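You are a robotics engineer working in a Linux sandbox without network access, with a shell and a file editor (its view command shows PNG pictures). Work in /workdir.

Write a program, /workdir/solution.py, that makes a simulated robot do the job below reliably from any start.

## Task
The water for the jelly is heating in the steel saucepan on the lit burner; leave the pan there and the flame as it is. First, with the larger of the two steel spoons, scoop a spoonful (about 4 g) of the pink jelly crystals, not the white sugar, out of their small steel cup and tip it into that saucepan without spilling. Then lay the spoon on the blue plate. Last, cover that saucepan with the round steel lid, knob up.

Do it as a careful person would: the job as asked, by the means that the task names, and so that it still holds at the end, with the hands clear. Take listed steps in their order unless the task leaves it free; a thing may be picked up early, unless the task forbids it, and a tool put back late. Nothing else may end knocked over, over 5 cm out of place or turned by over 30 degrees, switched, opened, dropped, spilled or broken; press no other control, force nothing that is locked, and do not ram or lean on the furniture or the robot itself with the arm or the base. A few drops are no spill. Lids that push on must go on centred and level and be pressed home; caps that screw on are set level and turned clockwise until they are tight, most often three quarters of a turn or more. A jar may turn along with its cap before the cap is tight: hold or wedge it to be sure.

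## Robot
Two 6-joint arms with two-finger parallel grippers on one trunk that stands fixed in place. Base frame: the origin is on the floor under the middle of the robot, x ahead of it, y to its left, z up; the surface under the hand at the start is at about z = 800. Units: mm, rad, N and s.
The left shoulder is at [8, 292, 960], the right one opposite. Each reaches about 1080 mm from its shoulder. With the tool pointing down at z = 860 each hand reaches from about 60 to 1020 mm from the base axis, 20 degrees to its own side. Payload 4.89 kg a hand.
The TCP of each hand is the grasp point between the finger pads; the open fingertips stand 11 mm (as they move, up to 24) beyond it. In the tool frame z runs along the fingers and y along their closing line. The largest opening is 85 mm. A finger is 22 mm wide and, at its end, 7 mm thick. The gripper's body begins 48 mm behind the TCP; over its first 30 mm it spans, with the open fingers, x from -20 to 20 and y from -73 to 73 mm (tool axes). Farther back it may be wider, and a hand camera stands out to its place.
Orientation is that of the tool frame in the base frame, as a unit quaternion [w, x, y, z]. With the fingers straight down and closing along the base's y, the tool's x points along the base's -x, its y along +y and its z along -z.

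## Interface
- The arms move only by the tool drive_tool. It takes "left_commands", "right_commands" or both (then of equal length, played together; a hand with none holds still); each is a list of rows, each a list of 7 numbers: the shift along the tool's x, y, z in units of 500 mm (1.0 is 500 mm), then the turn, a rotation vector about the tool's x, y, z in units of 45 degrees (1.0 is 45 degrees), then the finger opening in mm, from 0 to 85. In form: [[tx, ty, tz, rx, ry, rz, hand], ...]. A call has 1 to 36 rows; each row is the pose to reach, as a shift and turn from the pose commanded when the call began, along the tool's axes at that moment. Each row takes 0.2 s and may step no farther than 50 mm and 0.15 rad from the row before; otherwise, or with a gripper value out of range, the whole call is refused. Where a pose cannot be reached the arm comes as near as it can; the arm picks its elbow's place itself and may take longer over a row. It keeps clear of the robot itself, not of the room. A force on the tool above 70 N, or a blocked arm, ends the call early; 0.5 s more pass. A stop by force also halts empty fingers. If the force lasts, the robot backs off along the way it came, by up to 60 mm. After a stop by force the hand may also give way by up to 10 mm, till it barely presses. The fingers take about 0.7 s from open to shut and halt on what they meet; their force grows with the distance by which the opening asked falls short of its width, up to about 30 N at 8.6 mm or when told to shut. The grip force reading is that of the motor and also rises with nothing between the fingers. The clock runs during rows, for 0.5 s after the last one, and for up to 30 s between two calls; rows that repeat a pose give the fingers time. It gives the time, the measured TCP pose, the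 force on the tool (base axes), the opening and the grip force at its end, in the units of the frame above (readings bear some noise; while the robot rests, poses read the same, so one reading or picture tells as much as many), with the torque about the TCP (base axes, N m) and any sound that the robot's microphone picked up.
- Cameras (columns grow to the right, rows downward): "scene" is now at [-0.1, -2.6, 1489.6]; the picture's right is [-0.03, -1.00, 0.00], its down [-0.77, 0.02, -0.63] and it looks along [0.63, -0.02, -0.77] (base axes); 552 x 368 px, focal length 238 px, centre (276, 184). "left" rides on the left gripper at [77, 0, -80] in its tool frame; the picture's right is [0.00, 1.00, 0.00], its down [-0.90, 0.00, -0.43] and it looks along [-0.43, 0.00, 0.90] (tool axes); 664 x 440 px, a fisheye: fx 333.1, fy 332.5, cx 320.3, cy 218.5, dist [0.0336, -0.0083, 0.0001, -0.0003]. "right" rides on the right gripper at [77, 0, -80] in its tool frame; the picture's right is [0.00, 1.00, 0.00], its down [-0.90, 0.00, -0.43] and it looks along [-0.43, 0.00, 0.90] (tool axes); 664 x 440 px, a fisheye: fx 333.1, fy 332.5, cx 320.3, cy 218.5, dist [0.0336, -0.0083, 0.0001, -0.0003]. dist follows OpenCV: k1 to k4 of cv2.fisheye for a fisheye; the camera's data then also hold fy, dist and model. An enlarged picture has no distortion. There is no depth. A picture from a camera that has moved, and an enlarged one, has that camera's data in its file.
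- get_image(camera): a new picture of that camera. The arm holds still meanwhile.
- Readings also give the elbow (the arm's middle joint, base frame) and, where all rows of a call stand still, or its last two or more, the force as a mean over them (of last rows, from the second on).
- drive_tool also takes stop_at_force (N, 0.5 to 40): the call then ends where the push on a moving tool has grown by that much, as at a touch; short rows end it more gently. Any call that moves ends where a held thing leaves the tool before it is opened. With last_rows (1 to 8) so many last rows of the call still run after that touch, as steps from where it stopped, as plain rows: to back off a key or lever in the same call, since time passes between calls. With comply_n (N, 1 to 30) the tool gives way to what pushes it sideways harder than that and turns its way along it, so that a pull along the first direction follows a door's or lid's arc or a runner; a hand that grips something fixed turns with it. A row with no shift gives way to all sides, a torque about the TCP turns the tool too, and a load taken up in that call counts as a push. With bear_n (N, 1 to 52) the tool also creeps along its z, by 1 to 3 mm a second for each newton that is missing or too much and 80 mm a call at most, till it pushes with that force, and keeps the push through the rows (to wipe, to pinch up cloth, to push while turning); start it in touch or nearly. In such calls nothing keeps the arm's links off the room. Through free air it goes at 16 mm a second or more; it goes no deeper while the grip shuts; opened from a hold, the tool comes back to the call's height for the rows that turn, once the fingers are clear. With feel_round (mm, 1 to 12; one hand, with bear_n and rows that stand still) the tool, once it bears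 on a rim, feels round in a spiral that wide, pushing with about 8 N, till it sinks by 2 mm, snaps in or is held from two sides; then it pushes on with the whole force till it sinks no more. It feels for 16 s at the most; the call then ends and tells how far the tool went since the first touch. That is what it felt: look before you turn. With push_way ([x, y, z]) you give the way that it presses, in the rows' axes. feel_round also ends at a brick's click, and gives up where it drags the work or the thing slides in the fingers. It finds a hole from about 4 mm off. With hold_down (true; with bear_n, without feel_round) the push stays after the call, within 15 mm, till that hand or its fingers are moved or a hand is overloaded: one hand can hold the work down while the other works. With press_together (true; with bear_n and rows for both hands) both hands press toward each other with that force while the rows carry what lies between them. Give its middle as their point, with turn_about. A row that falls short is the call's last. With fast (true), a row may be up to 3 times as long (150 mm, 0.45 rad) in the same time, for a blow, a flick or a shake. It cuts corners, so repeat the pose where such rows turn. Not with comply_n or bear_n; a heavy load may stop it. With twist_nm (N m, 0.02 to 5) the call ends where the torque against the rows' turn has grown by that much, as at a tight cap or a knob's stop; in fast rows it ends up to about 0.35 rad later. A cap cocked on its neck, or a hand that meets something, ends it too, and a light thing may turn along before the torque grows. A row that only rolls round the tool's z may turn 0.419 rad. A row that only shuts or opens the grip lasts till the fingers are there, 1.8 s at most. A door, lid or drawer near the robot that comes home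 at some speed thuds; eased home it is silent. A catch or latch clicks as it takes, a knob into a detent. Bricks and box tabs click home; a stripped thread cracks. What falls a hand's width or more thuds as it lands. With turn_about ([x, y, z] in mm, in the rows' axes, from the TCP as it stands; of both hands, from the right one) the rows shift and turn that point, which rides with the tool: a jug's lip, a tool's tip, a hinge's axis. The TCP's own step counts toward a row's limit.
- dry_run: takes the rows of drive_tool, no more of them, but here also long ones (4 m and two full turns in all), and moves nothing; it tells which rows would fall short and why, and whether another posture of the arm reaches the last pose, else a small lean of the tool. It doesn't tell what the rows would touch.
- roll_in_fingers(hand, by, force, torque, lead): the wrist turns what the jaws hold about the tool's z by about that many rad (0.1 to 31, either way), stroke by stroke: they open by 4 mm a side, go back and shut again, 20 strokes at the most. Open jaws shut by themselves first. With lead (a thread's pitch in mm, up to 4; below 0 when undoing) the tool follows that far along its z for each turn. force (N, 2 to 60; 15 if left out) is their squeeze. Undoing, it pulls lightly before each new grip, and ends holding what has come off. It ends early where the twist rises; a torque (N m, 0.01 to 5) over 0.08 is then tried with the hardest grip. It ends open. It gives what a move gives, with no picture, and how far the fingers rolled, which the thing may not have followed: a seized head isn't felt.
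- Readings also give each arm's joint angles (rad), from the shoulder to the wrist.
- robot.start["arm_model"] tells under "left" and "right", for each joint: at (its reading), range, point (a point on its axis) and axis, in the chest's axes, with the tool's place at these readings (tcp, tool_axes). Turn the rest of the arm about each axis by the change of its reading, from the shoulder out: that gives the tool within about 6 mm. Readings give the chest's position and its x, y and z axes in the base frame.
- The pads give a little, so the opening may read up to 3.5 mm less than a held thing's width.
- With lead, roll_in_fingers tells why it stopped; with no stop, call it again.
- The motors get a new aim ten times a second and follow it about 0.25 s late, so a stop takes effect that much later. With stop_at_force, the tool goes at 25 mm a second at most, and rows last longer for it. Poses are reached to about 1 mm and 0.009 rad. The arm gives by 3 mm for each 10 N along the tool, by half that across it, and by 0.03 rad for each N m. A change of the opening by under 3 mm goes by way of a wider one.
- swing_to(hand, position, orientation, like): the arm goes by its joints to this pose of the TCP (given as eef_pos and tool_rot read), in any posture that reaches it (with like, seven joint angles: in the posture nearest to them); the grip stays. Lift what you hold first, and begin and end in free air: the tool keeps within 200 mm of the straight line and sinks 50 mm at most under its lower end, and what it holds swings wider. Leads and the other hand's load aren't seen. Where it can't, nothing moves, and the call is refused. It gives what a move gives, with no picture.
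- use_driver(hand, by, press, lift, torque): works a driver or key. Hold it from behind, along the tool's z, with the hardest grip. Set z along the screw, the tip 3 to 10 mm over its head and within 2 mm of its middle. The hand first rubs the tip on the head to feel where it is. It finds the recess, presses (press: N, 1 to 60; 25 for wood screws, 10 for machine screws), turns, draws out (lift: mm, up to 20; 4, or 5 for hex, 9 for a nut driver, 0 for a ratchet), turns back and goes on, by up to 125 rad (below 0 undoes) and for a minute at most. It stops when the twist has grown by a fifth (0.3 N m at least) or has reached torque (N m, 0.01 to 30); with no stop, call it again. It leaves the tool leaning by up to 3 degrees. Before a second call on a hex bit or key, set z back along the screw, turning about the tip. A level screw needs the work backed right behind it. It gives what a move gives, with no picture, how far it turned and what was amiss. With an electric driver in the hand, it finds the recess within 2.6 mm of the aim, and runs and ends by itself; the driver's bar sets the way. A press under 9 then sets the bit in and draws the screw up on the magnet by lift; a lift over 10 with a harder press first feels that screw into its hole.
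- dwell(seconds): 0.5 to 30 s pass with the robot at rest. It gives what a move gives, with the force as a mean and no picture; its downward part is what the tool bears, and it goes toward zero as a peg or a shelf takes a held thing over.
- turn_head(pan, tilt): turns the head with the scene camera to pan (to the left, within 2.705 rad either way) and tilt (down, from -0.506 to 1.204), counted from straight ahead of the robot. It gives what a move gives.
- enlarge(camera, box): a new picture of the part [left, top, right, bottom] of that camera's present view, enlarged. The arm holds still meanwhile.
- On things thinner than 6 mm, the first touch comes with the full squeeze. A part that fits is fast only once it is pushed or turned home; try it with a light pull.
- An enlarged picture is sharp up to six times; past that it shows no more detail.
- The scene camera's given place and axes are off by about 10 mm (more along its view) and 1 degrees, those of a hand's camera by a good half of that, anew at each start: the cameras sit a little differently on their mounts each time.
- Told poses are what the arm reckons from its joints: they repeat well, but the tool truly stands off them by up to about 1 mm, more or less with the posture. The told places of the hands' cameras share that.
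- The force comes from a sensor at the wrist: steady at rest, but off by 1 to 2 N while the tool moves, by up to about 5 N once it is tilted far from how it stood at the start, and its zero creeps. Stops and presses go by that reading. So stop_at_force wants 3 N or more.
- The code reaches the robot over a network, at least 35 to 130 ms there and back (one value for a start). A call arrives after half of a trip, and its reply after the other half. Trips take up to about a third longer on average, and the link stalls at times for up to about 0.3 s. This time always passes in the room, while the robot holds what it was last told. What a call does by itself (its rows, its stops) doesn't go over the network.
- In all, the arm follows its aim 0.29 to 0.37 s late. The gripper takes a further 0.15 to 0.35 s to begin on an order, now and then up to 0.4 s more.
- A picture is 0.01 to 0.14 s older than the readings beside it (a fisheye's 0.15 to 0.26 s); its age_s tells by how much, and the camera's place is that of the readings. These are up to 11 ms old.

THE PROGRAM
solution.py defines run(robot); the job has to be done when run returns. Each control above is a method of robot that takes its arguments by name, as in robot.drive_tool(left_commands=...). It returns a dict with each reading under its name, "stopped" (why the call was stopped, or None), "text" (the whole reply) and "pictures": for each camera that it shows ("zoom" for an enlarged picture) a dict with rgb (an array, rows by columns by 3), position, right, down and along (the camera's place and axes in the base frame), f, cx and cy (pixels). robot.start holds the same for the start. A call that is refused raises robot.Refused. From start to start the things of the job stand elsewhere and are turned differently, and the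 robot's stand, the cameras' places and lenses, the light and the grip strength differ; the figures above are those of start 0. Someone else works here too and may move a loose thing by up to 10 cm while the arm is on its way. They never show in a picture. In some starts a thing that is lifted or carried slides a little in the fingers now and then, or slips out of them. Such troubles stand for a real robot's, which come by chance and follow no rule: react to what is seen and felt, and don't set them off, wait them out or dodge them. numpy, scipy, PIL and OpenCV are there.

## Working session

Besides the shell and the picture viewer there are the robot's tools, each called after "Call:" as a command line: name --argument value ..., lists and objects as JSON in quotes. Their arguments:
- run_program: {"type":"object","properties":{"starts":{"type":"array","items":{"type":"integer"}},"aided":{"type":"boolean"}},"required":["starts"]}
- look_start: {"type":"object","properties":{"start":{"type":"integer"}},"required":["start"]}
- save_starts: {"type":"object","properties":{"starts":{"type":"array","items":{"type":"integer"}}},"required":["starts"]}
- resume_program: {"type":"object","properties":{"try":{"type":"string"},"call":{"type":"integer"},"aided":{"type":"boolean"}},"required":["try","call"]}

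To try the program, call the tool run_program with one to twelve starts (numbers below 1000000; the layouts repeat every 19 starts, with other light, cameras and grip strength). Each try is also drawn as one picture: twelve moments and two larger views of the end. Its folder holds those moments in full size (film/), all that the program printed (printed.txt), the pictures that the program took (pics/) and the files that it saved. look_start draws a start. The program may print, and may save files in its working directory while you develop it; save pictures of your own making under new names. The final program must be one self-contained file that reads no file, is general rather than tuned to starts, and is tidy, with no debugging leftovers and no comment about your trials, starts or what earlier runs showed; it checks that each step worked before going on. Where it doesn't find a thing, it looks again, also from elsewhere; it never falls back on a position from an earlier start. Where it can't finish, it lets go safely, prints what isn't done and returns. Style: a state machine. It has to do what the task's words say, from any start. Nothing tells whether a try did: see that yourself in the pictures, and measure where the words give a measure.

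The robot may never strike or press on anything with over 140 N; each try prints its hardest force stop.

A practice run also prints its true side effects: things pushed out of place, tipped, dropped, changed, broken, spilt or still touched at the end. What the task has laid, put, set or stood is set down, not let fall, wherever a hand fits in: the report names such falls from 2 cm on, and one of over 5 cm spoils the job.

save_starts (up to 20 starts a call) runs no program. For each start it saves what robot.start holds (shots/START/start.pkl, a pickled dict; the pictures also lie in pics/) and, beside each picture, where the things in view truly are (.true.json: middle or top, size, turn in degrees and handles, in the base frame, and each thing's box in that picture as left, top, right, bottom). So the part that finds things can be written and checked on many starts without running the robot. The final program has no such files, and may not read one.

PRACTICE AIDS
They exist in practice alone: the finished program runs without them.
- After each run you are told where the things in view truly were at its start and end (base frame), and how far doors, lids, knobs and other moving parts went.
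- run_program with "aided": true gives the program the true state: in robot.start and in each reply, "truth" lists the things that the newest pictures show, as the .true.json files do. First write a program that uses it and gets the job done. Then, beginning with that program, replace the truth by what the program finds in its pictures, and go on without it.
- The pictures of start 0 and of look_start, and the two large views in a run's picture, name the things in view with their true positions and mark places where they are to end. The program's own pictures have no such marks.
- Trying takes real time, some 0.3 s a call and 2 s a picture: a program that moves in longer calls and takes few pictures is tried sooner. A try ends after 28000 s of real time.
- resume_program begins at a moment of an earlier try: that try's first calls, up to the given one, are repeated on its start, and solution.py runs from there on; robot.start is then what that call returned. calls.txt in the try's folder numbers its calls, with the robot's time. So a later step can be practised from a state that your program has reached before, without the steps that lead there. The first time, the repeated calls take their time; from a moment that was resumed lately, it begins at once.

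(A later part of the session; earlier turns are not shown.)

```bash
cd /workdir && cat src/b_camera.py src/c_rims.py; sed -n 1,16p src/d_find.py; sed -n 88,231p src/d_find.py; cat src/e_load.py
```

```text
# ---------------------------------------------------------------- cameras

class Picture:
    """A picture with its camera's pose (x right, y down, z along the view)."""

    def __init__(self, data, correction):
        self.data = data
        self.rgb = np.asarray(data["rgb"], np.float32)
        self.told = shift(data["position"])
        self.told[:3, :3] = unit([data["right"], data["down"], data["along"]]).T
        self.pose = self.told @ correction

    def lightness(self):
        return np.log(self.rgb.mean(-1) + 12)

    def blueness(self):
        red, green, blue = np.moveaxis(self.rgb, -1, 0)
        return 2 * (blue - np.maximum(red, green)) / (blue + 30)

    def pixels(self, points):
        """Where base-frame points show, as (column, row)."""
        data = self.data
        x, y, z = np.moveaxis(moved(inv(self.pose), points), -1, 0)
        if data.get("model") == "fisheye":
            off_axis = np.hypot(x, y) + 1e-9
            t = np.arctan2(off_axis, z)
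            scale = t * np.polyval([*data["dist"][::-1], 1], t * t) / off_axis
        else:
            scale = 1 / np.maximum(z, 1e-3)
        return np.stack([data["cx"] + data["f"] * scale * x,
                         data["cy"] + data.get("fy", data["f"]) * scale * y], axis=-1)

    def sample(self, points, image=None):
        """The image at a grid of points, and where the grid lies within the picture."""
        uv = (self.pixels(points) - 0.5).astype(np.float32)
        inside = ((uv >= 0) & (uv <= np.array(self.rgb.shape[1::-1]) - 1)).all(-1)
        return cv2.remap(self.rgb if image is None else image, uv[..., 0], uv[..., 1],
                         cv2.INTER_LINEAR, borderMode=cv2.BORDER_REPLICATE), inside

    def rays(self, points):
        """The directions to base-frame points in the camera's own axes."""
        return unit(moved(inv(self.pose), points))

    def grain(self, point):
        """The size of a pixel at that point, in mm."""
        return np.linalg.norm(point - self.pose[:3, 3]) / self.data["f"]


class Camera:
    """A hand's camera, with the correction of its mount."""

    def __init__(self, robot, arm):
        self.robot, self.arm = robot, arm
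        self.correction, self.calibrated = np.eye(4), False
        self.lens = robot.start["pictures"][arm.side]
        self.mount = inv(arm.pose) @ Picture(self.lens, self.correction).told

    def take(self):
        reply = self.robot.get_image(camera=self.arm.side)
        return Picture(reply["pictures"][self.arm.side], self.correction)

    def close_up(self, point, radius):
        """An enlarged picture of the ball with that radius round `point`."""
        view = Picture(self.lens, self.correction)
        view.pose = self.arm.pose @ self.mount @ self.correction
        half = max(56.0, radius / view.grain(point))
        size = np.array(view.rgb.shape[1::-1])
        middle = np.clip(view.pixels(point), 20, size - 20)
        box = [*np.maximum(middle - half, 0), *np.minimum(middle + half, size)]
        reply = self.robot.enlarge(camera=self.arm.side, box=[int(round(v)) for v in box])
        return Picture(reply["pictures"]["zoom"], self.correction)

    def see_fingers(self):
        """Rays to the roots of the fingers, which must be wide open."""
        picture = self.close_up(moved(self.arm.pose, (11, 0, -12)), 72)
        return finger_roots(picture, self.arm.pose)

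    def aimed(self, target, distance, yaw, slant=0.0, above=0.0):
        """The tool pose from which the camera sees `target`, `above` the picture's middle.

        The picture's lower edge points along `yaw`; the view slants that way from plumb.
        """
        eye = frame(target, yaw, -slant) @ shift(distance * Z) @ turn(-above * Y)
        return eye @ turn(math.pi * unit(X + Y)) @ inv(self.mount)


# ---------------------------------------------------------------- round things

def on_plane(eye, rays, height):
    """Where rays, given in the axes of a camera at `eye`, come down to `height`."""
    ways = rays @ eye[:3, :3].T
    return eye[:3, 3] + ways * ((height - eye[2, 3]) / ways[:, 2:])


def peak_places(profiles, allowed):
    """For each row, the place (to a fraction of a sample) and height of its allowed peak."""
    rows = np.arange(len(profiles))
    best = np.clip(np.where(allowed, profiles, -np.inf).argmax(1), 1, profiles.shape[1] - 2)
    before, here, after = (profiles[rows, best + k] for k in (-1, 0, 1))
    nudge = 0.5 * (after - before) / np.maximum(2 * here - before - after, 1e-6)
    return best + np.clip(nudge, -1, 1), here


def trace_rim(picture, image, centre, radius, reach, spread=3.0, line=False):
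    """Find a level round edge, lighter within, up to `reach` from where it is expected.

    With `line` it is a light line instead.  Returns rays to points on it and the share of
    the round on which it shows.
    """
    angles = np.linspace(0, 2 * math.pi, 120, endpoint=False)
    ways = np.stack([np.cos(angles), np.sin(angles), 0 * angles], axis=1)
    centre, grain = np.array(centre, float), picture.grain(centre)
    for reach, spread, step in ((reach, spread, max(reach / 14, 0.7)), (2.0, 1.5, 0.4)):
        pitch = step / 2
        radii = radius + np.arange(-reach * 1.5 - spread - 4, reach * 1.5 + spread + 4, pitch)
        strip, inside = picture.sample(centre + radii[None, :, None] * ways[:, None], image)
        blur = max(0.7 * step, 0.9 * grain, 1.3 * line)
        fall = cv2.GaussianBlur(strip, (0, 1), blur / pitch)
        for _ in range(1 + line):
            fall = np.gradient(fall, pitch, axis=1) * blur
        fall *= -2.5 * inside
        offsets = np.arange(-reach, reach + step / 2, step)
        dx, dy, dr = (v.reshape(-1, 1) for v in np.meshgrid(
            offsets, offsets, np.arange(-spread, spread + step / 2, step)))
        sideways = dx * ways[:, 1] - dy * ways[:, 0]
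        curve = (dx * ways[:, 0] + dy * ways[:, 1]
                 + np.sqrt(np.maximum((radius + dr) ** 2 - sideways ** 2, 0)))
        index = np.clip(np.rint((curve - radii[0]) / pitch).astype(int), 0, len(radii) - 1)
        best = np.tanh(fall / 0.6)[np.arange(len(angles)), index].sum(1).argmax()
        places, strength = peak_places(fall, np.abs(radii - curve[best][:, None]) < 2 * step + 0.2)
        points = centre + (radii[0] + places * pitch)[:, None] * ways
        centre, radius = centre + (dx[best, 0], dy[best, 0], 0), radius + dr[best, 0]
    shows = strength > 0.1
    return picture.rays(points[shows]), shows.mean()


def rim_misfits(eye, rays, centre, radius):
    return np.linalg.norm(on_plane(eye, rays, centre[2]) - centre, axis=1) - radius


def fit_rim(picture, rays, centre, radius):
    """The middle of the level circle that the rays meet, and their median misfit."""
    def misfits(p):
        return rim_misfits(picture.pose, rays, centre + (*p, 0), radius)

    best = least_squares(misfits, np.zeros(2), loss="soft_l1", f_scale=0.5).x
    return centre + (*best, 0), np.median(np.abs(misfits(best)))


# ---------------------------------------------------------------- calibration

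FINGER_ROOTS = np.array([(11, -46.8, -26.2), (11, 46.8, -26.2)])


def finger_roots(picture, tool):
    """Rays to where the light strips on the sides of the wide open fingers begin."""
    y, z = np.meshgrid(np.arange(-18, 18, 0.1), np.arange(-22, 48, 0.1))
    found = []
    for root in FINGER_ROOTS:
        grid = moved(tool, root + np.stack([0 * y, y, z], axis=-1))
        layer = cv2.GaussianBlur(picture.sample(grid, picture.lightness())[0], (0, 0), 5)
        along, aside = (slope / (np.abs(slope) + 0.02) for slope in np.gradient(layer))
        sides = cv2.blur(np.roll(aside, 26, 1) - np.roll(aside, -26, 1), (1, 220), anchor=(0, 0))
        found.append(grid.reshape(-1, 3)[(sides + cv2.blur(along, (35, 1)))[:440].argmax()])
    return picture.rays(np.array(found))


def fit_mount(mount, roots, sights, centre, radius):
    """Fit a camera's mount to its view of the fingers and to (picture, rays) views of one rim.

    Returns the rim's middle, the mount's correction and the worst view's median misfit.
    """
    def unpack(p):
        return centre + (*(50 * p[:2]), 0), shift(8 * p[2:5]) @ turn(0.01 * p[5:])

    def misfits(p):
        middle, correction = unpack(p)
        return [rim_misfits(picture.told @ correction, rays, middle, radius)
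                for picture, rays in sights]

    def residuals(p):
        seen = moved(inv(mount @ unpack(p)[1]), FINGER_ROOTS)
        astray = (seen - roots * np.linalg.norm(seen, axis=1, keepdims=True))[:, :2]
        return np.concatenate([*misfits(p), np.tile((astray * (4, 1)).ravel(), 20), 0.5 * p])

    best = least_squares(residuals, np.zeros(8), loss="soft_l1", f_scale=0.5).x
    return (*unpack(best), max(np.median(np.abs(m)) for m in misfits(best)))


# ---------------------------------------------------------------- outlines

# Along the lying spoon from its middle: place, half width and height of the upper edge.
SPOON_SHAPE = np.array([
    (-94, 1.5, 2.5), (-91, 5.0, 2.2), (-87, 6.1, 1.9), (-75, 6.1, 1.6), (-60, 5.8, 2.8),
    (-40, 5.1, 6.0), (-20, 4.1, 9.5), (0, 3.2, 13.0), (15, 2.6, 15.5), (26, 2.5, 16.5),
    (33, 3.3, 15.7), (36, 7.3, 14.3), (40, 12.0, 13.0), (45, 15.8, 12.2), (50, 18.1, 11.7),
    (56, 19.4, 11.5), (62, 19.7, 11.5), (68, 19.2, 11.5), (74, 17.8, 11.7), (80, 15.5, 11.9),
    (86, 12.3, 12.1), (91, 8.6, 12.4), (94, 5.0, 12.5), (95, 0.0, 12.5)])
KNOB, KNOB_RADIUS = np.array([0, 0, 29.0]), 15.0
HANDLE_END, PINCH, BOWL, TIP = np.array([(-69, 0, 1), (0, 0, 13), (64, 0, 11.5), (95, 0, 12.3)])
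OVERTURNED = frame(17.7 * Z, 0, rad(2.6), math.pi)


def fit_lying_spoon(picture, pose, reach, outline):
    """The spoon, lying within `reach` of `pose`.  If it lies askew, the pose it has upright."""
    upright, share = fit_outline(picture, outline, pose, 0 * Z, (reach, reach, 0),
                                 (0, 0, 0.45 * reach + 1.3))
    askew, askew_share = fit_outline(picture, outline, upright, 0 * Z, (2, 4, 0), (19, 0, 2))
    offset = inv(upright) @ askew
    print("lying roll", np.degrees(rotvec(offset)[0]).round(), round(share, 2), round(askew_share, 2), end=" ")  # DEBUG
    if abs(rotvec(offset)[0]) > rad(7) and askew_share > share + 0.05:
        return upright @ frame(offset[:3, 3] * (1, 1, 0), yaw_of(offset)), askew_share
    return upright, share


def fit_overturned_spoon(picture, pose, reach, outline):
    """The same for a spoon that lies upside down, on its neck and tip."""
    points, ways = outline
    return fit_outline(picture, (moved(OVERTURNED, points), ways @ OVERTURNED[:3, :3].T), pose,
                       0 * Z, (reach, reach, 0), (0, 0, 0.45 * reach + 1.3))


def fit_held_spoon(picture, pose):
    """The spoon, which may have slid or turned from `pose` in the fingers."""
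    return fit_outline(picture, spoon_outline(29), pose, PINCH, (14, 0, 7), (11, 15, 3), 0.008)


def fit_held_lid(picture, pose):
    """The lid, which may have slid or swung from `pose` in the fingers."""
    return fit_outline(picture, lid_outline(96), pose, KNOB, (10, 1.5, 11), (22, 18, 0))


def fit_seated_lid(picture, pose):
    """The lid on the pan, where it may lie off `pose` or askew."""
    return fit_outline(picture, lid_outline(180), pose, 0 * Z, (16, 16, 0), (12, 12, 0))


# ---------------------------------------------------------------- searching the counter

class Overview:
    """A picture laid out as a map of the room; every finder gives (score, where)."""

    CELL = 2.0

    def __init__(self, picture, low, high):
        self.picture = picture
        xs, ys = (np.arange(a, b, self.CELL) for a, b in zip(low, high))
        self.grid = np.stack(np.broadcast_arrays(xs[None, :], ys[:, None], 0.0), axis=-1)
        self.light = picture.lightness()

    def layer(self, image, height):
        shrink = self.CELL / self.picture.grain(self.grid.mean((0, 1)) + height * Z)
        if shrink > 1.5:
            image = cv2.GaussianBlur(image, (0, 0), 0.4 * shrink)
        return self.picture.sample(self.grid + height * Z, image)

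    def kernel_axes(self, reach):
        span = np.arange(-math.ceil(reach / self.CELL), math.ceil(reach / self.CELL) + 1)
        return np.meshgrid(span * self.CELL, span * self.CELL)

    @staticmethod
    def mean_under(layer, weights, total=None):
        weights = (weights / (np.sum(weights) if total is None else total)).astype(np.float32)
        return cv2.filter2D(layer.astype(np.float32), -1, weights, borderType=cv2.BORDER_CONSTANT)

    def disc(self, image, height, radius, hole=-1.0):
        distance = np.hypot(*self.kernel_axes(radius))
        layer, inside = self.layer(image, height)
        return self.mean_under(layer * inside, (distance <= radius) & (distance > hole))

    def ring(self, image, height, radius, line=False):
        """How far round each place an edge, lighter within (or a light line), runs."""
        layer, inside = self.layer(image, height)
        slope_y, slope_x = np.gradient(cv2.GaussianBlur(layer, (0, 0), 0.9))
        x, y = self.kernel_axes(radius + 6)
        angle, band = np.arctan2(y, x), np.exp(-0.5 * ((np.hypot(x, y) - radius) / 1.8) ** 2)
        if line:
            along = np.gradient(slope_x, axis=1), np.gradient(slope_y, axis=0)
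            field = 2 * (along[0] - along[1] + 2j * np.gradient(slope_x, axis=0))
            field, angle = field * (along[0] + along[1] < 0), 2 * angle
        else:
            field = slope_x + 1j * slope_y
        field = -field / (np.abs(field) + 0.05) * inside
        return (self.mean_under(field.real, band * np.cos(angle), band.sum())
                + self.mean_under(field.imag, band * np.sin(angle), band.sum())).clip(0)

    def best(self, scores, height):
        row, column = np.unravel_index(scores.argmax(), scores.shape)
        return float(scores[row, column]), self.grid[row, column] + height * Z

    def at(self, layer, points):
        cells = np.rint((points - self.grid[0, 0])[:, 1::-1] / self.CELL).astype(int)
        return layer[tuple(np.clip(cells, 0, np.array(layer.shape) - 1).T)]

    def clutter(self):
        """Where an edge shows within a finger's width, or nothing shows at all."""
        layer, inside = self.layer(self.light, COUNTER)
        edges = np.hypot(*np.gradient(cv2.GaussianBlur(layer, (0, 0), 1.5))) > 0.06
        return self.mean_under(edges | ~inside, np.hypot(*self.kernel_axes(24)) < 24) > 0.03

    def plate(self):
        blue, height = self.picture.blueness(), COUNTER + PLATE_HEIGHT
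        filled = self.disc((blue > 0.4).astype(np.float32), height, PLATE_RADIUS - 12)
        return self.best(self.ring(blue, height, PLATE_RADIUS) * filled, COUNTER)

    def cup(self):
        red, green, blue = np.moveaxis(cv2.GaussianBlur(self.picture.rgb, (0, 0), 1.0), -1, 0)
        pink = np.clip(((red - green) / (red + 20) - 0.03) / 0.1, 0, 1) * (blue > 0.8 * green)
        filled = self.disc(pink, COUNTER + 28, 24)
        return self.best(self.ring(self.light, COUNTER + CUP_HEIGHT, CUP_RADIUS) * filled, COUNTER)

    def lid(self):
        top = COUNTER + LID_HEIGHT - 3
        knob = self.disc(self.light, top, 40, 24) - self.disc(self.light, top, 11)
        rim = self.ring(self.light, COUNTER + LID_EDGE, LID_RADIUS)
        return self.best(rim * np.clip(0.3 + knob / 0.4, 0, 1), COUNTER)

    def pan(self):
        blue = self.picture.blueness()
        bright = self.picture.rgb[..., 2] > 90
        tongues = cv2.morphologyEx(((blue > 0.55) & bright).astype(np.float32), cv2.MORPH_TOPHAT,
                                   np.ones((15, 15), np.uint8))
        flame = self.disc(tongues, PAN_RIM - 82, 95, 40)
        rim = self.ring(self.light, PAN_RIM, PAN_RADIUS, line=True)
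        return self.best(rim * np.clip(flame / 0.04, 0, 1), PAN_RIM)

    def spoon(self):
        """Every part of the large spoon must be lighter than what lies on both sides of it."""
        layer, inside = self.layer(self.light, COUNTER + 10)
        x, y = self.kernel_axes(104)
        found = (0.0, None)
        for yaw in np.radians(np.arange(0, 360, 4.0)):
            cos, sin = math.cos(yaw), math.sin(yaw)
            along, aside = x * cos + y * sin, y * cos - x * sin
            half = np.interp(along, SPOON_SHAPE[:, 0], SPOON_SHAPE[:, 1])
            contrasts = []
            for first, last in ((-92, -50), (-50, -10), (-10, 28), (40, 92)):
                part = (along > first) & (along <= last)
                core = part & (np.abs(aside) <= np.maximum(half - 1, 2))
                flanks = [part & (s * aside > half + 3) & (s * aside < half + 9) for s in (-1, 1)]
                contrasts.append(np.minimum(*[self.mean_under(
                    layer, core / core.sum() - flank / flank.sum(), 1.0) for flank in flanks]))
            contrasts = np.tanh(np.array(contrasts) / 0.8)
            score, place = self.best((contrasts.min(0) + contrasts.mean(0)) / 2 * inside, COUNTER)
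            if score > found[0]:
                found = (score, frame(place, yaw))
        return found


# ---------------------------------------------------------------- the spoonful

def spoonful(picture, spoon):
    """The grams of crystals in the level spoon, from how much of the bowl's keel they cover.

    Crystals are pink and have sharp edges that run every way; their mirror images do not.
    """
    x, y = np.meshgrid(np.arange(40, 97, 0.2), np.arange(-12, 12, 0.2))
    colours = picture.sample(moved(spoon, np.stack([x, y, 0 * x + 8.5], axis=-1)))[0]
    light = np.log(colours.mean(-1) + 25)
    fine, coarse = (np.gradient(cv2.GaussianBlur(light, (0, 0), blur)) for blur in (0.8, 2.4))
    sharp = np.tanh(np.maximum(np.hypot(*fine) - np.hypot(*coarse), 0) / 0.2)
    way = 2 * np.arctan2(*fine)
    total, *aligned = (cv2.GaussianBlur(sharp * part, (0, 0), 7)
                       for part in (1, np.cos(way), np.sin(way)))
    facets = total - np.hypot(*aligned)
    red, green, _ = np.moveaxis(cv2.GaussianBlur(colours, (0, 0), 5), -1, 0)
    keel = (np.abs(y) < np.minimum(8, 0.8 * (97 - x))) & (x > 44) & (x < 93)
    keel &= red - green > 0.02 * (red + 20)
    full = max(np.median(facets[(np.abs(y) < 8) & (np.abs(x - 63) < 7)]), 0.06)
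    area = 0.04 * np.clip(5 * facets[keel] / full - 1.7, 0, 1).sum()
    return 4.0 * (area / 536) ** 1.75
```

```bash
cd /workdir && sed -n 1,400p src/f_job.py
```

```text
# ---------------------------------------------------------------- the job

POUR, LAY, COVER = "tip the crystals into the pan", "lay the spoon on the plate", "cover the pan"
WANTED_GRAMS, TRACE_GRAMS = 4.0, 0.3
MOST_VISITS, MOST_FAILURES = 24, 8

# The spoon and the lid as spheres (x, y, z, radius) in their own frames.
SPOON_SPHERES = np.array([(-88, 0, 2, 7), (-68, 0, 2, 7), (-45, 0, 5, 7), (12, 0, 14, 5),
                          (28, 0, 15, 5), (46, 0, 8, 11), (62, 9, 7, 11), (62, -9, 7, 11),
                          (76, 5, 7, 11), (76, -5, 7, 11), (88, 0, 9, 8)], float)
LID_SPHERES = np.array([(*(70 * heading(a)[:2]), 6, 10) for a in np.radians(range(0, 360, 20))])
LEAN, PAD_CORNER = rad(40), (-11, 0, 24)
HEADINGS = np.radians(np.arange(-180, 180, 10))

# The scoop: the tip's place ahead of the cup's middle, its height, and the spoon's dip.
SCOOP = ((-5, 52, 55), (-5, 29, 55), (-2, 15, 52), (9, 8, 44), (21, 8, 40), (25, 14, 40),
         (25, 36, 40), (12, 42, 40))

# The pour: the same over the pan's middle and rim, and the spoon's roll.
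TIPPING = ((25, 70, 0, 0), (18, 28, 12, 0), (8, 12, 35, 35), (8, 8, 48, 85))

RIM_RADIUS = {"cup": CUP_RADIUS, "plate": PLATE_RADIUS, "lid": LID_RADIUS, "pan": PAN_RADIUS}
RIM_HEIGHT = {"cup": CUP_HEIGHT, "plate": PLATE_HEIGHT, "lid": LID_EDGE}
LEAST_SCORE = {"cup": 0.35, "plate": 0.3, "lid": 0.5, "spoon": 0.55}

Pinch = namedtuple("Pinch", "merit opening way_out")


def spoon_grasp(lean=LEAN, along=0.0):
    """The tool's pose in the lying spoon's frame, the pads' corners just over the counter.

    Just behind the neck is the best place: it tapers little and lies high, near the balance point.
    """
    pads_end = (PINCH[0] + 4 + along + 7 * math.sin(lean), 0, 1 + 11 * abs(math.sin(lean)))
    return shift(pads_end) @ leaning_tool(lean) @ shift(-24 * Z)


def pinched(grasp):
    """Where along the spoon the pads first meet it in that grasp, and its width there."""
    along = moved(grasp, 24 * Z)[0] - 9
    return along, 2 * np.interp(along, SPOON_SHAPE[:, 0], SPOON_SHAPE[:, 1])


def turning_poses(spot, grasp):
    """Stand the overturned spoon on its tip and swing the handle down, turning in the pads."""
    hold = shift(-HANDLE_END) @ inv(OVERTURNED) @ grasp
    return [spot @ frame(85 * X, 0, dip) @ frame(HANDLE_END - TIP, 0, pivot) @ hold
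            for dip, pivot in np.radians(np.linspace((62, 0), (12, 102), 8))]


def lid_grasp():
    """The tool's pose in the lid's frame, the knob's head between the pads."""
    return shift(KNOB) @ leaning_tool(LEAN) @ shift((1.5, 0, -13))


def on_plate(place, yaw):
    """The pose of the spoon where it lies across the plate."""
    return frame((*place[:2], COUNTER + 13), yaw, rad(2.5))


def plumb(x, y, z):
    return frame((x, y, z)) @ turn(math.pi * Y)


class Job:
    """The state machine: each state is a method that returns the next one."""

    def __init__(self, robot):
        self.robot, self.room = robot, Room()
        self.right, self.left = (Arm(robot, side, self.room) for side in ("right", "left"))
        self.cameras = {arm: Camera(robot, arm) for arm in (self.right, self.left)}
        self.todo = [POUR, LAY, COVER]
        self.overview = self.spoon = self.spot = self.grasp = self.bowl_picture = None
        self.scoop_yaw = self.pour_way = None
        self.aside, self.depth, self.shed_dip = 0.0, 0.0, 48.4
        self.overturned = self.loaded = self.weighed = self.laid = False
        self.visits, self.failures = Counter(), Counter()

    def work(self):
        state = self.survey
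        while state is not None:
            self.visits[state] += 1
            if self.visits[state] > MOST_VISITS:
                state = self.give_up
            try:
                print(f"[{state.__name__}]", end=" ")  # DEBUG
                state = state()
            except (Trouble, ValueError, self.robot.Refused) as trouble:
                print(f"{state.__name__}: {trouble}")
                self.failures[state] += 1
                if state == self.give_up:
                    break
                state = self.recover if self.failures[state] < MOST_FAILURES else self.give_up
        print("Not done: " + "; ".join(self.todo) if self.todo else "Done.")

    def resume(self):
        """Go on with the first thing that is not done."""
        if LAY in self.todo:
            self.park(self.left)
            if not self.cameras[self.right].calibrated:
                return self.calibrate_right
            if self.right.held is None:
                return self.check_spoon if self.spoon_may_stay() else self.take_spoon
            if self.overturned:
                return self.relay_spoon
            return self.go_to_cup if POUR in self.todo else self.lay_spoon
        self.park(self.right)
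        if COVER in self.todo:
            return self.take_lid if self.cameras[self.left].calibrated else self.calibrate_left
        self.park(self.left)
        return None

    # ---- looking

    def park(self, arm):
        side = 1 if arm is self.left else -1
        arm.travel(*(plumb(x, side * y, 1250) for x, y in ((340, 600), (380, 500), (450, 500))))

    def look(self, arm, target, distance, yaws=(0, 30, -30, 60, -60), slant=6, above=12):
        """Aim the arm's camera at `target` from the first of these sides that it can get to."""
        camera = self.cameras[arm]
        arm.travel(*(camera.aimed(target, distance + back, rad(yaw), rad(slant + more), rad(above))
                     for more, back in ((0, 0), (15, 0), (-15, 0), (15, 80), (30, 80))
                     for yaw in yaws))
        return camera

    def measure(self, camera, name, centre, reach):
        """The middle of the cup's, plate's, lid's or pan's rim, expected near `centre`."""
        radius = RIM_RADIUS[name]
        picture = camera.close_up(centre, radius + reach + 10)
        image = picture.blueness() if name == "plate" else picture.lightness()
        rays, share = trace_rim(picture, image, centre, radius, reach, 2.0, line=name == "pan")
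        print("measure", name, round(share, 2), end=" ")  # DEBUG
        if share < 0.4:
            raise Trouble(f"the {name} is not where it was")
        found, misfit = fit_rim(picture, rays, centre, radius)
        print(found.round(1), (found - centre).round(1), round(misfit, 2))  # DEBUG
        if misfit > 1.8:
            raise Trouble(f"the {name}'s rim does not show clearly")
        return found

    def measure_standing(self, camera, name, reach):
        rim = RIM_HEIGHT[name] * Z
        found = self.measure(camera, name, getattr(self.room, name) + rim, reach)
        setattr(self.room, name, found - rim)

    def measure_pan(self, arm):
        side = 1 if arm is self.right else -1
        camera = self.look(arm, self.room.pan, 330, (side * 22, side * 10, side * 35), 32)
        self.room.pan = self.measure(camera, "pan", self.room.pan, 26)

    def overviews(self):
        """Maps of the counter from one place after another.  A hand that holds stays put."""
        if self.right.held is not None:
            x, y, _ = self.right.pose[:3, 3]
            yield Overview(self.cameras[self.right].take(), (230, y - 400), (840, y + 400))
        for count, (arm, x, y) in enumerate((
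                (self.right, 480, -160), (self.left, 480, 330), (self.right, 600, -20),
                (self.left, 600, 450), (self.right, 420, -380), (self.left, 400, 100))):
            other = self.left if arm is self.right else self.right
            if arm.held is None:
                if other.held is None and (count >= 2 or arm.route(plumb(x, y, 1260)) is None):
                    self.park(other)
                if arm.route(plumb(x, y, 1260)) is not None:
                    arm.travel(plumb(x, y, 1260))
                    view = Overview(self.cameras[arm].take(), (230, y - 560), (840, y + 560))
                    if count == 0 or self.overview is None:
                        self.overview = view
                    yield view

    def survey(self):
        """Find the loose things from above, from more places if need be."""
        wanted = ["cup", "plate", "lid"] + ["spoon"] * (LAY in self.todo)
        if self.right.held is not None:
            wanted = ["cup" if POUR in self.todo else "plate"]
        found = {name: (0.0, None) for name in wanted}
        for count, view in enumerate(self.overviews(), 1):
            for name in wanted:
                found[name] = max(found[name], getattr(view, name)(), key=lambda f: f[0])
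            doubtful = [name for name in wanted if found[name][0] < 1.2 * LEAST_SCORE[name]]
            if not doubtful and count >= min(2, len(wanted)):
                break
        print({n: (round(f[0], 2), (f[1][:2, 3] if n == "spoon" else f[1][:2]).round()) for n, f in found.items()})  # DEBUG
        for name, (score, place) in found.items():
            if score >= LEAST_SCORE[name]:
                setattr(self if name == "spoon" else self.room, name, place)
            elif name == "lid" and self.visits[self.cover]:
                return self.check_lid
            else:
                raise Trouble(f"the {name} is not to be seen")
        if "spoon" in found and self.off_plate() < 70:
            self.spoon = on_plate(self.spoon[:3, 3], yaw_of(self.spoon))
        return self.find_pan if self.room.pan is None else self.resume

    def find_pan(self):
        """The pan is the one with the flame round it."""
        self.park(self.left)
        for y, yaw in ((0, 15), (-150, 0), (150, 30)):
            camera = self.look(self.right, np.array([860.0, y, 950]), 500, (yaw, 0), 40, 10)
            score, place = Overview(camera.take(), (600, y - 450), (1150, y + 450)).pan()
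            print("pan", round(score, 2), place)  # DEBUG
            if score > 0.35:
                self.room.pan = place
                return self.resume
        raise Trouble("no pan on a lit burner is to be seen")

    def calibrate(self, arm, centre, radius, views):
        """Fit the camera's mount to views of one round edge; returns the edge's middle."""
        sights, arm.opening = [], 85.0
        for view in views:
            camera = self.look(arm, centre, *view)
            picture = camera.close_up(centre, radius + 32)
            rays, share = trace_rim(picture, picture.lightness(), centre, radius, 26, 5)
            print("view", round(share, 2), end=" ")  # DEBUG
            if share < 0.5:
                raise Trouble("the thing looked at is not where it was")
            sights.append((picture, rays))
        roots = camera.see_fingers()
        centre, correction, misfit = fit_mount(camera.mount, roots, sights, centre, radius)
        print("calibrated", centre.round(1), correction[:3, 3].round(1), round(misfit, 2))  # DEBUG
        if misfit > 0.9:
            raise Trouble("the views do not agree")
        camera.correction = correction
        return centre

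    def calibrate_right(self):
        rim = CUP_HEIGHT * Z
        self.room.cup = self.calibrate(self.right, self.room.cup + rim, CUP_RADIUS, (
            (400, (30, 0), 15, 15), (210, (-60, -80, -40), 10, 10),
            (210, (120, 100, 140), 10, 10), (210, (30, 0, 60), 25, 20))) - rim
        self.measure_pan(self.right)
        self.cameras[self.right].calibrated = True
        return self.take_spoon

    def calibrate_left(self):
        rim = LID_EDGE * Z
        self.room.lid = self.calibrate(self.left, self.room.lid + rim, LID_RADIUS, (
            (420, (0, -30), 10, 15), (260, (90, 70, 110), 10, 12),
            (260, (-90, -70, -110), 10, 12), (260, (0, -30, 30), 35, 15))) - rim
        self.measure_pan(self.left)
        self.cameras[self.left].calibrated = True
        return self.take_lid

    # ---- taking the spoon

    def see_lying_spoon(self, reach, first=-95.0, last=95.0):
        """Measure where the spoon lies by the part of it between these two places."""
        middle = moved(self.spoon, ((first + last) / 2, 0, 8))
        picture = self.cameras[self.right].close_up(middle, (last - first) / 2 + reach + 22)
        fits = [fit(picture, self.spoon, reach, spoon_outline(first, last))
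                for fit in (fit_lying_spoon, fit_overturned_spoon)]
        pose, share = fits[self.overturned]
        print("spoon", pose[:3, 3].round(1), np.degrees(rotvec(pose))[2].round(1), round(share, 2), "over", self.overturned, round(fits[0][1], 2), round(fits[1][1], 2))  # DEBUG
        keep("lying", picture, self.right, pose)  # DEBUG
        if fits[not self.overturned][1] > max(share + 0.04, 0.86):
            self.overturned = not self.overturned
            raise Trouble("the spoon lies the other way up")
        if share < 0.68:
            raise Trouble("the spoon is not where it was")
        self.spoon = pose

    def plan_pinch(self, lying, grasp, least=1.5):
        """The clearest way to that grasp of the lying spoon and back up, or None."""
        arm, down, best = self.right, lying @ grasp, None
        load, width = carried(SPOON_SPHERES, inv(grasp)), pinched(grasp)[1]
        under = ("counter", "plate") if lying[2, 3] > COUNTER + 5 else ("counter",)
        if arm.clearance(down, under, width + 8, slack=0.04) < least:
            return None
        for back in (0, 25, 50, -30):
            way_out = [lying @ shift(step) @ grasp
                       for step in ((0, 0, 0), (0, 0, 5), (-back, 0, 8), (-back, 0, 45))]
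            leaving = arm.clearance(straight(way_out[1:], 12), under, width + 1, load)
            for opening in (width + 17, width + 8):
                coming = arm.clearance(straight([way_out[-1], down], 12), under, opening)
                merit = min(coming, 8) + min(leaving, 8) - 0.02 * abs(back) + 0.05 * opening
                clear = coming >= least and leaving >= min(least, 0) - 4
                if clear and (best is None or merit > best.merit):
                    best = Pinch(merit, opening, way_out)
        return best

    def can_pinch(self, lying, grasp, least):
        pinch = self.plan_pinch(lying, grasp, least)
        return pinch is not None and self.right.route(pinch.way_out[-1], pinch.opening) is not None

    def free_spots(self, grasp):
        """Bare patches of the counter where the spoon can be taken so, nearest first."""
        clutter, here = self.overview.clutter(), moved(self.spoon, SPOON_SPHERES[:, :3])
        for _, dx, dy, spin in sorted(
                (math.hypot(dx, dy) / 60 + abs(spin), dx, dy, spin) for spin in HEADINGS[::2]
                for dx in range(-150, 151, 25) for dy in range(-150, 151, 25)):
            spot = frame((*(self.spoon[:2, 3] + (dx, dy)), COUNTER), yaw_of(self.spoon) + spin)
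            there = moved(spot, SPOON_SPHERES[:, :3])
            elsewhere = rod_distance(there, here[0], here[-1]) > 55
            room = self.room.distance(np.vstack([there, there + 45 * Z]), ("counter",)).min()
            if (room > 35 and there[:, 0].min() > self.room.pan[0] - 480
                    and not (self.overview.at(clutter, there) & elsewhere).any()
                    and self.right.merit([spot @ grasp], ("counter",), 24, least=10) > 1
                    and self.can_pinch(spot, grasp, 10)):
                yield spot

    def good_grasps(self):
        """The grasps to scoop with or, if the spoon lies upside down, the one to turn it with."""
        alongs = (HANDLE_END[0],) if self.overturned else (0, 10, -12)
        return [spoon_grasp(LEAN, along) for along in alongs]

    def plan_pickup(self):
        """A grasp for the spoon, if there is one, and where to lay it if that won't do to scoop."""
        for grasp in self.good_grasps():
            if self.can_pinch(self.spoon, grasp, 2.5):
                return grasp, None
        spots = list(itertools.islice(self.free_spots(self.good_grasps()[0]), 12))
        alongs = (-12, -27, 0) if self.overturned else (0, 10, -12, 18, -27)
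        places = [*itertools.product(alongs, (0, math.pi)), (58, math.pi)]
        for (along, spin), lean in itertools.product(places, (25, 10, -5, 40, -20, -35)):
            grasp = spoon_grasp(rad(lean), along) @ turn(spin * Z)
            if self.can_pinch(self.spoon, grasp, 2.5):
                for spot in spots:
                    if self.plan_pinch(spot, grasp, 8):
                        return grasp, spot
        return None, None

    def take_spoon(self):
        """Pinch the handle exactly between the pads: a push from one side would roll it."""
        arm = self.right
        sides = np.roll((0, 30, -30, 60, -60), -self.failures[self.take_spoon])
        camera = self.look(arm, moved(self.spoon, PINCH), 300, sides)
        self.see_lying_spoon(20)
        if rod_distance(self.room.cup, *moved(self.spoon, SPOON_SPHERES[[0, -1], :3])) < 100:
            self.measure_standing(camera, "cup", 20)
        grasp, self.spot = self.plan_pickup()
        if grasp is None:
            return self.drag_spoon
        pinch, facing_bowl = self.plan_pinch(self.spoon, grasp), grasp[0, 0] > 0
        along, width = pinched(grasp)
        arm.travel(pinch.way_out[-1], opening=pinch.opening)
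        for reach in (6, 3):
            self.see_lying_spoon(reach, *((along - 10, 95) if facing_bowl else (-95, along + 20)))
            down = self.spoon @ grasp @ shift(self.aside * Y)
            print("aside", (inv(arm.pose) @ down)[1, 3].round(2))  # DEBUG
            if reach == 6:
                arm.move(down @ inv(pinch.way_out[0]) @ pinch.way_out[-1])
            if arm.feel(down, 6):
                print("touched", arm.pose[:3, 3] - down[:3, 3])  # DEBUG
                if gap(arm.pose, down)[0] > 4:
                    raise Trouble("something is in the fingers' way")
                arm.move(shift(Z) @ arm.pose)
        print("reached", (inv(arm.pose) @ down)[:3, 3].round(2))  # DEBUG
        arm.grip(0)
        print("gripped", np.degrees(math.asin(grasp[0, 2])).round(), facing_bowl, arm.width, arm.force)  # DEBUG
        if not max(3, width - 6) < arm.width < width + 6:
            arm.grip(pinch.opening)
            raise Trouble("the fingers missed the spoon")
        arm.hold(inv(grasp), SPOON_SPHERES)
        arm.came_from, self.grasp, self.laid = self.spoon, grasp, False
        arm.move(*(down @ inv(pinch.way_out[0]) @ pose for pose in pinch.way_out[1:]), step=15)
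        arm.check_hold()
        if self.overturned:
            return self.turn_spoon_over if self.spot is None else self.relay_spoon
        if not (facing_bowl and self.see_spoon_in_hand()) or self.spot is not None:
            return self.relay_spoon
        if POUR not in self.todo or self.fit_to_scoop(min(7 + self.visits[self.take_spoon], 12)):
            return self.resume
        self.aside = np.clip(self.aside - 8 * rotvec(grasp @ arm.held)[0], -2, 2)
        return self.relay_spoon

    def plan_drag(self):
        """The path on which the shut fingertips, set into the bowl, draw the spoon free."""
        arm = self.right
        holds = [shift(BOWL - 6 * Z) @ turn(spin * Z) @ leaning_tool(rad(lean)) @ shift(-24 * Z)
                 for lean in (0, 20) for spin in HEADINGS[::3]]
        for spot in itertools.islice(self.free_spots(self.good_grasps()[0]), 40):
            way = straight([self.spoon, spot], 6, 0.04)
            gaps = [self.room.distance(moved(pose, SPOON_SPHERES[:, :3]), ("counter",)).min()
                    for pose in way]
            if min(gaps) > min(gaps[0] - 2, 12):
                for path in (way @ hold for hold in holds):
                    hover = shift(50 * Z) @ path[0]
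                    if (arm.merit([hover, *path], ("counter",), 0, least=2)
                            and arm.route(hover, 0) is not None):
                        return path, spot
        raise Trouble("no room to get at the spoon")

    def drag_spoon(self):
        """Draw the spoon out of a place that is too tight for the fingers."""
        arm, (path, spot) = self.right, self.plan_drag()
        arm.travel(shift(50 * Z) @ path[0], opening=0)
        if not arm.feel(shift(-4 * Z) @ path[0], 4) or gap(arm.pose, path[0])[0] > 12:
            raise Trouble("the fingertips missed the spoon's bowl")
        print("dragging", (arm.pose - path[0])[:3, 3].round(1), arm.force, spot[:2, 3], np.degrees(yaw_of(spot)))  # DEBUG
        arm.run(shift((arm.pose[2, 3] - path[0][2, 3] - 1.5) * Z) @ path)
        print("dragged", arm.force)  # DEBUG
        arm.rise(60)
        arm.grip(15)
        self.spoon = spot
        return self.take_spoon

    def plan_turning(self):
        """A spot to turn the spoon over at, and a path there that leaves it room to sag."""
```

```bash
cd /workdir && sed -n 400,760p src/f_job.py
```

```text
        """A spot to turn the spoon over at, and a path there that leaves it room to sag."""
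        arm = self.right
        for spot in itertools.islice(self.free_spots(spoon_grasp()), 150):
            way = turning_poses(spot, self.grasp)
            if arm.merit(way, ("counter",), load=arm.load[:0]):
                path = arm.route(shift(25 * Z) @ way[0], heights=(1040, 1120, 980, 920))
                if path is not None:
                    return spot, path
        raise Trouble("no room to turn the spoon over")

    def turn_spoon_over(self):
        """Turn the spoon right side up, with its bowl resting on the counter."""
        arm = self.right
        self.spoon, path = self.plan_turning()
        arm.run(path)
        way = straight([arm.pose, *turning_poses(self.spoon, self.grasp)], 5, 0.05)
        stopped = arm.follow(way, stop_at_force=15)
        if stopped:
            raise Trouble(f"the spoon does not turn in the pads: {stopped}")
        arm.release()
        self.overturned = False
        return self.take_spoon

    def see_spoon_in_hand(self):
        """Measure how the spoon sits in the fingers.  Tells whether that could be seen."""
        arm = self.right
        arm.check_hold()
        before = arm.pose @ arm.held
        self.bowl_picture = self.cameras[arm].close_up(moved(before, (55, 0, 12)), 62)
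        pose, share = fit_held_spoon(self.bowl_picture, before)
        e = self.grasp @ inv(arm.pose) @ pose  # DEBUG
        print("in hand", (moved(e, PINCH) - PINCH).round(1), np.degrees(rotvec(e)).round(), round(share, 2), arm.width)  # DEBUG
        keep("bowl", self.bowl_picture, arm, pose)  # DEBUG
        if share > 0.55:
            arm.hold(inv(arm.pose) @ pose, SPOON_SPHERES)
        return share > 0.55

    def fit_to_scoop(self, most_roll=14):
        """Whether the spoon sits nearly as it was meant to, and well within the pads."""
        roll, pitch, _ = np.degrees(np.abs(rotvec(self.grasp @ self.right.held)))
        along, _, height = moved(inv(self.right.held), PAD_CORNER)
        bite = np.interp(along, SPOON_SHAPE[:, 0], SPOON_SHAPE[:, 2]) - height
        print("bite", round(bite, 1), round(along, 1))  # DEBUG
        least_bite = max(6.5 - 0.5 * self.visits[self.unload], 4)
        return roll < most_roll and pitch < 15 and bite > least_bite and -25 < along < 20

    def relay_spoon(self):
        """Lay the spoon down where it can be taken from behind."""
        spot = self.spoon if self.spot is None else self.spot
        self.right.set_down(self.right.holding(spot), spot @ self.grasp)
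        self.spoon, self.spot = spot, None
        return self.take_spoon

    # ---- the spoonful

    def over_cup(self, yaw, ahead, height, dip, point=TIP, roll=0):
        place = self.room.cup + ahead * heading(yaw) + height * Z
        return self.right.holding(frame(place, yaw, rad(dip), rad(roll)), point)

    def waiting_pose(self, yaw):
        return self.over_cup(yaw, -45, 75, 0, BOWL)

    def lowered_pose(self, yaw):
        return self.over_cup(yaw, 12, 50, 22)

    def scoop_poses(self, yaw):
        return [self.over_cup(yaw, ahead, height - self.depth * (height < 25), dip)
                for ahead, height, dip in SCOOP]

    def settle_poses(self, yaw):
        return [self.lowered_pose(yaw), *(self.over_cup(yaw, 0, height, dip, BOWL)
                                          for height, dip in ((62, 0), (76, -17), (76, 0)))]

    def pour_poses(self, yaw, side):
        return [self.right.holding(frame(self.room.pan + ahead * heading(yaw) + height * Z,
                                         yaw, rad(dip), side * rad(roll)), TIP)
                for ahead, height, dip, roll in TIPPING]

    def carry_path(self, start, goal):
        """A clear path for the level, loaded spoon; None if there is none."""
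        for right, back in itertools.product((0, 100), (0, 60, 120, 200)):
            aside = shift((-back, -right, 0)) @ start
            top = shift((goal[2, 3] - start[2, 3]) * Z) @ aside
            path = straight([start, shift(15 * Z) @ aside, top, goal], 22, 0.06)
            if self.right.clearance(path, ("cup",)) > 10:
                return path
        return None

    def plan_transfer(self):
        """The headings for scooping and pouring, and the way to roll, with most room to spare."""
        arm = self.right
        scoops = [(arm.merit([self.waiting_pose(yaw), self.lowered_pose(yaw),
                              *self.scoop_poses(yaw), *self.settle_poses(yaw)],
                             ("cup", "counter"), least=2), yaw) for yaw in HEADINGS]
        pours = [(arm.merit(self.pour_poses(yaw, side), ("pan",)), yaw, side)
                 for yaw in HEADINGS for side in (1, -1)]
        pairs = sorted(((a + b - 0.2 * abs(wrap(scoop - pour)), scoop, pour, side)
                        for a, scoop in scoops if a for b, pour, side in pours if b), reverse=True)
        for _, scoop, pour, side in pairs[:80]:
            path = self.carry_path(self.settle_poses(scoop)[-1], self.pour_poses(pour, side)[0])
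            if path is not None:
                return scoop, (pour, side)
        raise Trouble("no way from the cup to the pan")

    def go_to_cup(self):
        """Bring the level spoon to the cup and see exactly where that stands."""
        self.scoop_yaw, self.pour_way = self.plan_transfer()
        self.right.travel(self.waiting_pose(self.scoop_yaw))
        self.measure_standing(self.cameras[self.right], "cup", 20)
        return self.scoop if self.see_spoon_in_hand() and self.fit_to_scoop() else self.unload

    def unload(self):
        """Let the crystals run back into the cup, so that the spoon can be taken afresh."""
        arm, yaw = self.right, self.scoop_yaw
        for _ in range(3):
            if self.loaded:
                ways = [[self.lowered_pose(yaw), self.over_cup(yaw, 8, 43, 50),
                         self.over_cup(yaw, 5, 42, dip, roll=roll)]
                        for dip, roll in ((70, 0), (58, 40), (58, -40))]
                way = max(ways, key=lambda poses: arm.merit(poses, ("cup", "counter")))
                arm.move(*way, *way[1::-1], *self.settle_poses(yaw)[1:], step=10, angle=0.07)
                self.loaded = self.see_spoonful() > TRACE_GRAMS
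        arm.move(self.waiting_pose(yaw))
        self.spot = next(self.free_spots(spoon_grasp()), None)
        return self.relay_spoon

    def scoop(self):
        """Draw the bowl through the crystals."""
        arm, yaw = self.right, self.scoop_yaw
        arm.move(self.lowered_pose(yaw), self.scoop_poses(yaw)[0], step=12, angle=0.09)
        self.measure_standing(self.cameras[arm], "cup", 6)
        self.see_spoon_in_hand()
        if not self.fit_to_scoop():
            return self.unload
        self.loaded = True
        path = straight([arm.pose, *self.scoop_poses(yaw)], 4, 0.05)
        stopped = arm.follow(path, stop_at_force=12)
        if stopped:
            raise Trouble(f"the spoon caught in the cup: {stopped}")
        return self.shed

    def shed(self):
        """Tilt the spoon in the cup till the top of the heap rolls back; let the rest settle."""
        arm, yaw = self.right, self.scoop_yaw
        arm.move(self.over_cup(yaw, 10, 42, self.shed_dip), step=8, angle=0.04)
        arm.move(*self.settle_poses(yaw), step=8, angle=0.08)
        return self.weigh

    def see_spoonful(self):
        self.see_spoon_in_hand()
        grams = spoonful(self.bowl_picture, self.right.pose @ self.right.held)
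        print("spoonful", round(grams, 2), self.depth, round(self.shed_dip, 1))  # DEBUG
        return grams

    def weigh(self):
        """Judge the spoonful by eye; too much is shed, too little is scooped afresh."""
        excess = self.see_spoonful() - WANTED_GRAMS
        if not self.fit_to_scoop():
            return self.unload
        self.weighed = abs(excess) < min(0.42 + 0.07 * self.visits[self.weigh], 1.1)
        if self.weighed:
            return self.pour
        self.shed_dip += np.clip(1.2 * excess, -2, 2)
        if excess > 0:
            self.right.move(self.lowered_pose(self.scoop_yaw), step=12, angle=0.09)
            return self.shed
        self.depth = min(self.depth + 0.6, 3)
        return self.scoop

    def pour(self):
        """Carry the spoon level to the pan, turn it over low in the pan, and see it empty."""
        arm = self.right
        path = self.carry_path(arm.pose, self.pour_poses(*self.pour_way)[0])
        if path is None:
            raise Trouble("no way from here to the pan")
        arm.run(path)
        self.room.pan = self.measure(self.cameras[arm], "pan", self.room.pan, 14)
        if self.see_spoonful() < WANTED_GRAMS / 2 and not self.failures[self.pour]:
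            self.weighed = False
            raise Trouble("the crystals did not stay in the spoon")
        for _ in range(3):
            poses = self.pour_poses(*self.pour_way)
            arm.move(*poses[1:], step=10, angle=0.09)
            self.robot.dwell(seconds=0.5)
            arm.move(*poses[-2::-1])
            if self.see_spoonful() < TRACE_GRAMS:
                self.loaded = self.weighed = False
                self.todo.remove(POUR)
                return self.lay_spoon
        raise Trouble("crystals stay in the spoon")

    # ---- putting the spoon away

    def lay_spoon(self):
        """Lay the spoon across the plate's middle."""
        arm, camera = self.right, self.cameras[self.right]

        def laid(yaw):
            return arm.holding(on_plate(self.room.plate, yaw))

        def merit(yaw):
            room = arm.merit([shift(110 * Z) @ laid(yaw), laid(yaw)], ("plate", "counter"), 30)
            return room * (1 - 0.05 * abs(wrap(yaw - yaw_of(arm.pose @ arm.held))))

        yaw = max(HEADINGS, key=merit)
        if not merit(yaw):
            raise Trouble("no room to lay the spoon on the plate")
        arm.travel(shift(110 * Z) @ laid(yaw))
        self.measure_standing(camera, "plate", 26)
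        self.see_spoon_in_hand()
        self.spoon = on_plate(self.room.plate, yaw)
        arm.set_down(laid(yaw))
        self.laid = True
        return self.check_spoon

    def off_plate(self):
        return np.linalg.norm((self.spoon[:3, 3] - self.room.plate)[:2])

    def spoon_may_stay(self):
        """A spoon that fell onto the plate is taken up and laid there, unless it can't be taken."""
        settled = self.laid or self.failures[self.take_spoon] >= MOST_FAILURES - 2
        return POUR not in self.todo and settled and self.off_plate() < 40

    def check_spoon(self):
        """See the spoon lie on the plate."""
        camera = self.look(self.right, self.room.plate, 300)
        self.measure_standing(camera, "plate", 14)
        self.see_lying_spoon(14)
        if self.off_plate() > 40:
            return self.take_spoon
        self.todo.remove(LAY)
        return self.resume

    # ---- the lid

    def take_lid(self):
        """Take the lid by its knob, with the hand leaning so that it reaches the pan."""
        arm, camera = self.left, self.cameras[self.left]

        def way(yaw):
            down = frame(self.room.lid, yaw) @ lid_grasp()
            return [shift(70 * Z) @ down, down]

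        def merit(yaw):
            return arm.merit(way(yaw), ("lid", "counter"), 55) * (1 - 0.05 * abs(yaw + 0.5))

        yaw = max(HEADINGS, key=merit)
        if not merit(yaw):
            raise Trouble("no room to grasp the lid")
        arm.travel(way(yaw)[0], opening=55)
        self.measure_standing(camera, "lid", 20)
        hover, down = way(yaw)
        arm.move(hover, shift(25 * Z) @ down)
        if arm.feel(down, 6):
            raise Trouble("something is in the fingers' way")
        arm.grip(0)
        print("gripped", np.degrees(yaw), arm.width, arm.force)  # DEBUG
        if not 22 < arm.width < 34:
            arm.grip(55)
            raise Trouble("the fingers missed the knob")
        arm.hold(inv(lid_grasp()), LID_SPHERES)
        arm.came_from, self.room.lid = frame(self.room.lid, yaw), None
        arm.move(shift(10 * Z) @ down, shift(45 * Z) @ down, step=12)
        self.see_lid_in_hand()
        slid = lid_grasp() @ arm.held
        firm = np.linalg.norm(moved(slid, KNOB) - KNOB) < 4.5 and abs(rotvec(slid)[0]) < rad(7)
        return self.cover if firm else self.put_lid_back

    def see_lid_in_hand(self):
        """Measure how the lid hangs in the fingers, which keep its knob between them."""
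        arm = self.left
        arm.check_hold()
        picture = self.cameras[arm].take()
        pose, share = fit_held_lid(picture, arm.pose @ arm.held)
        held = inv(arm.pose) @ pose
        e = lid_grasp() @ held  # DEBUG
        print("lid in hand", (moved(e, KNOB) - KNOB).round(1), np.degrees(rotvec(e)).round(1), round(share, 2), arm.width)  # DEBUG
        keep("lid", picture, arm, pose)  # DEBUG
        if share < 0.55:
            raise Trouble("the lid is not in the fingers as it was")
        arm.hold(shift(-moved(held, KNOB)[1] * Y) @ held, LID_SPHERES)

    def put_lid_back(self):
        """Set the lid down where it was, to take it afresh."""
        spot = self.left.came_from
        self.left.set_down(self.left.holding(spot), spot @ lid_grasp())
        self.room.lid = spot[:3, 3]
        return self.take_lid

    def cover(self):
        """Set the lid level on the pan's rim."""
        arm = self.left

        def seated(yaw):
            return arm.holding(frame(self.room.pan, yaw))

        def merit(yaw):
            return arm.merit([shift(55 * Z) @ seated(yaw), seated(yaw)], ("pan", "handle"))

        yaw = max(HEADINGS, key=merit)
        print("cover", merit(yaw), np.degrees(yaw))  # DEBUG
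        if not merit(yaw):
            raise Trouble("no room to set the lid on the pan")
        arm.travel(shift(55 * Z) @ seated(yaw))
        for height in (16, 9):
            self.see_lid_in_hand()
            if not merit(yaw):
                return self.cover
            arm.move(shift(height * Z) @ seated(yaw), step=15)
        arm.lower(shift(-12 * Z) @ seated(yaw), step=2.0)
        return self.check_lid

    def check_lid(self):
        """See the lid lie level in the middle of the pan, or else take it again."""
        self.room.lid = self.room.pan - LID_SEAT * Z
        camera = self.look(self.left, self.room.pan, 300, (-22, -10, -35), 25)
        picture = camera.close_up(self.room.lid, LID_RADIUS + 30)
        pose, share = fit_seated_lid(picture, shift(self.room.lid))
        keep("seated", picture, self.left, pose)  # DEBUG
        print("seated", (pose[:3, 3] - self.room.pan).round(1), np.degrees(rotvec(pose)).round(1), round(share, 2))  # DEBUG
        if share < 0.5:
            self.room.lid = None
            raise Trouble("the lid is not on the pan")
        self.room.lid = pose[:3, 3]
        if np.linalg.norm((self.room.lid - self.room.pan)[:2]) > 5 or pose[2, 2] < math.cos(rad(5)):
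            return self.take_lid
        self.todo.remove(COVER)
        return self.resume

    # ---- when something goes wrong

    def recover(self):
        """See what the hands still hold, lift them clear, and take up the work again."""
        reply = self.robot.dwell(seconds=0.5)
        for arm in (self.right, self.left):
            arm.read(reply)
            if arm.width < 1:
                arm.grip(15)
                arm.let_go()
            if arm.clearance(arm.pose, slack=-1) < 30:
                arm.rise(50)
        if self.right.held is None:
            self.loaded = self.weighed = False
        if self.left.held is not None:
            return self.put_lid_back
        return self.pour if self.weighed else self.survey

    def give_up(self):
        """Put back what the hands hold and take them out of the way."""
        for arm in (self.right, self.left):
            if arm.held is not None:
                spots = [arm.came_from, *(on_plate(self.room.plate, yaw) for yaw in HEADINGS)]
                arm.set_down(*map(arm.holding, spots))
        for arm in (self.right, self.left):
            self.park(arm)


def run(robot):
    Job(robot).work()
```

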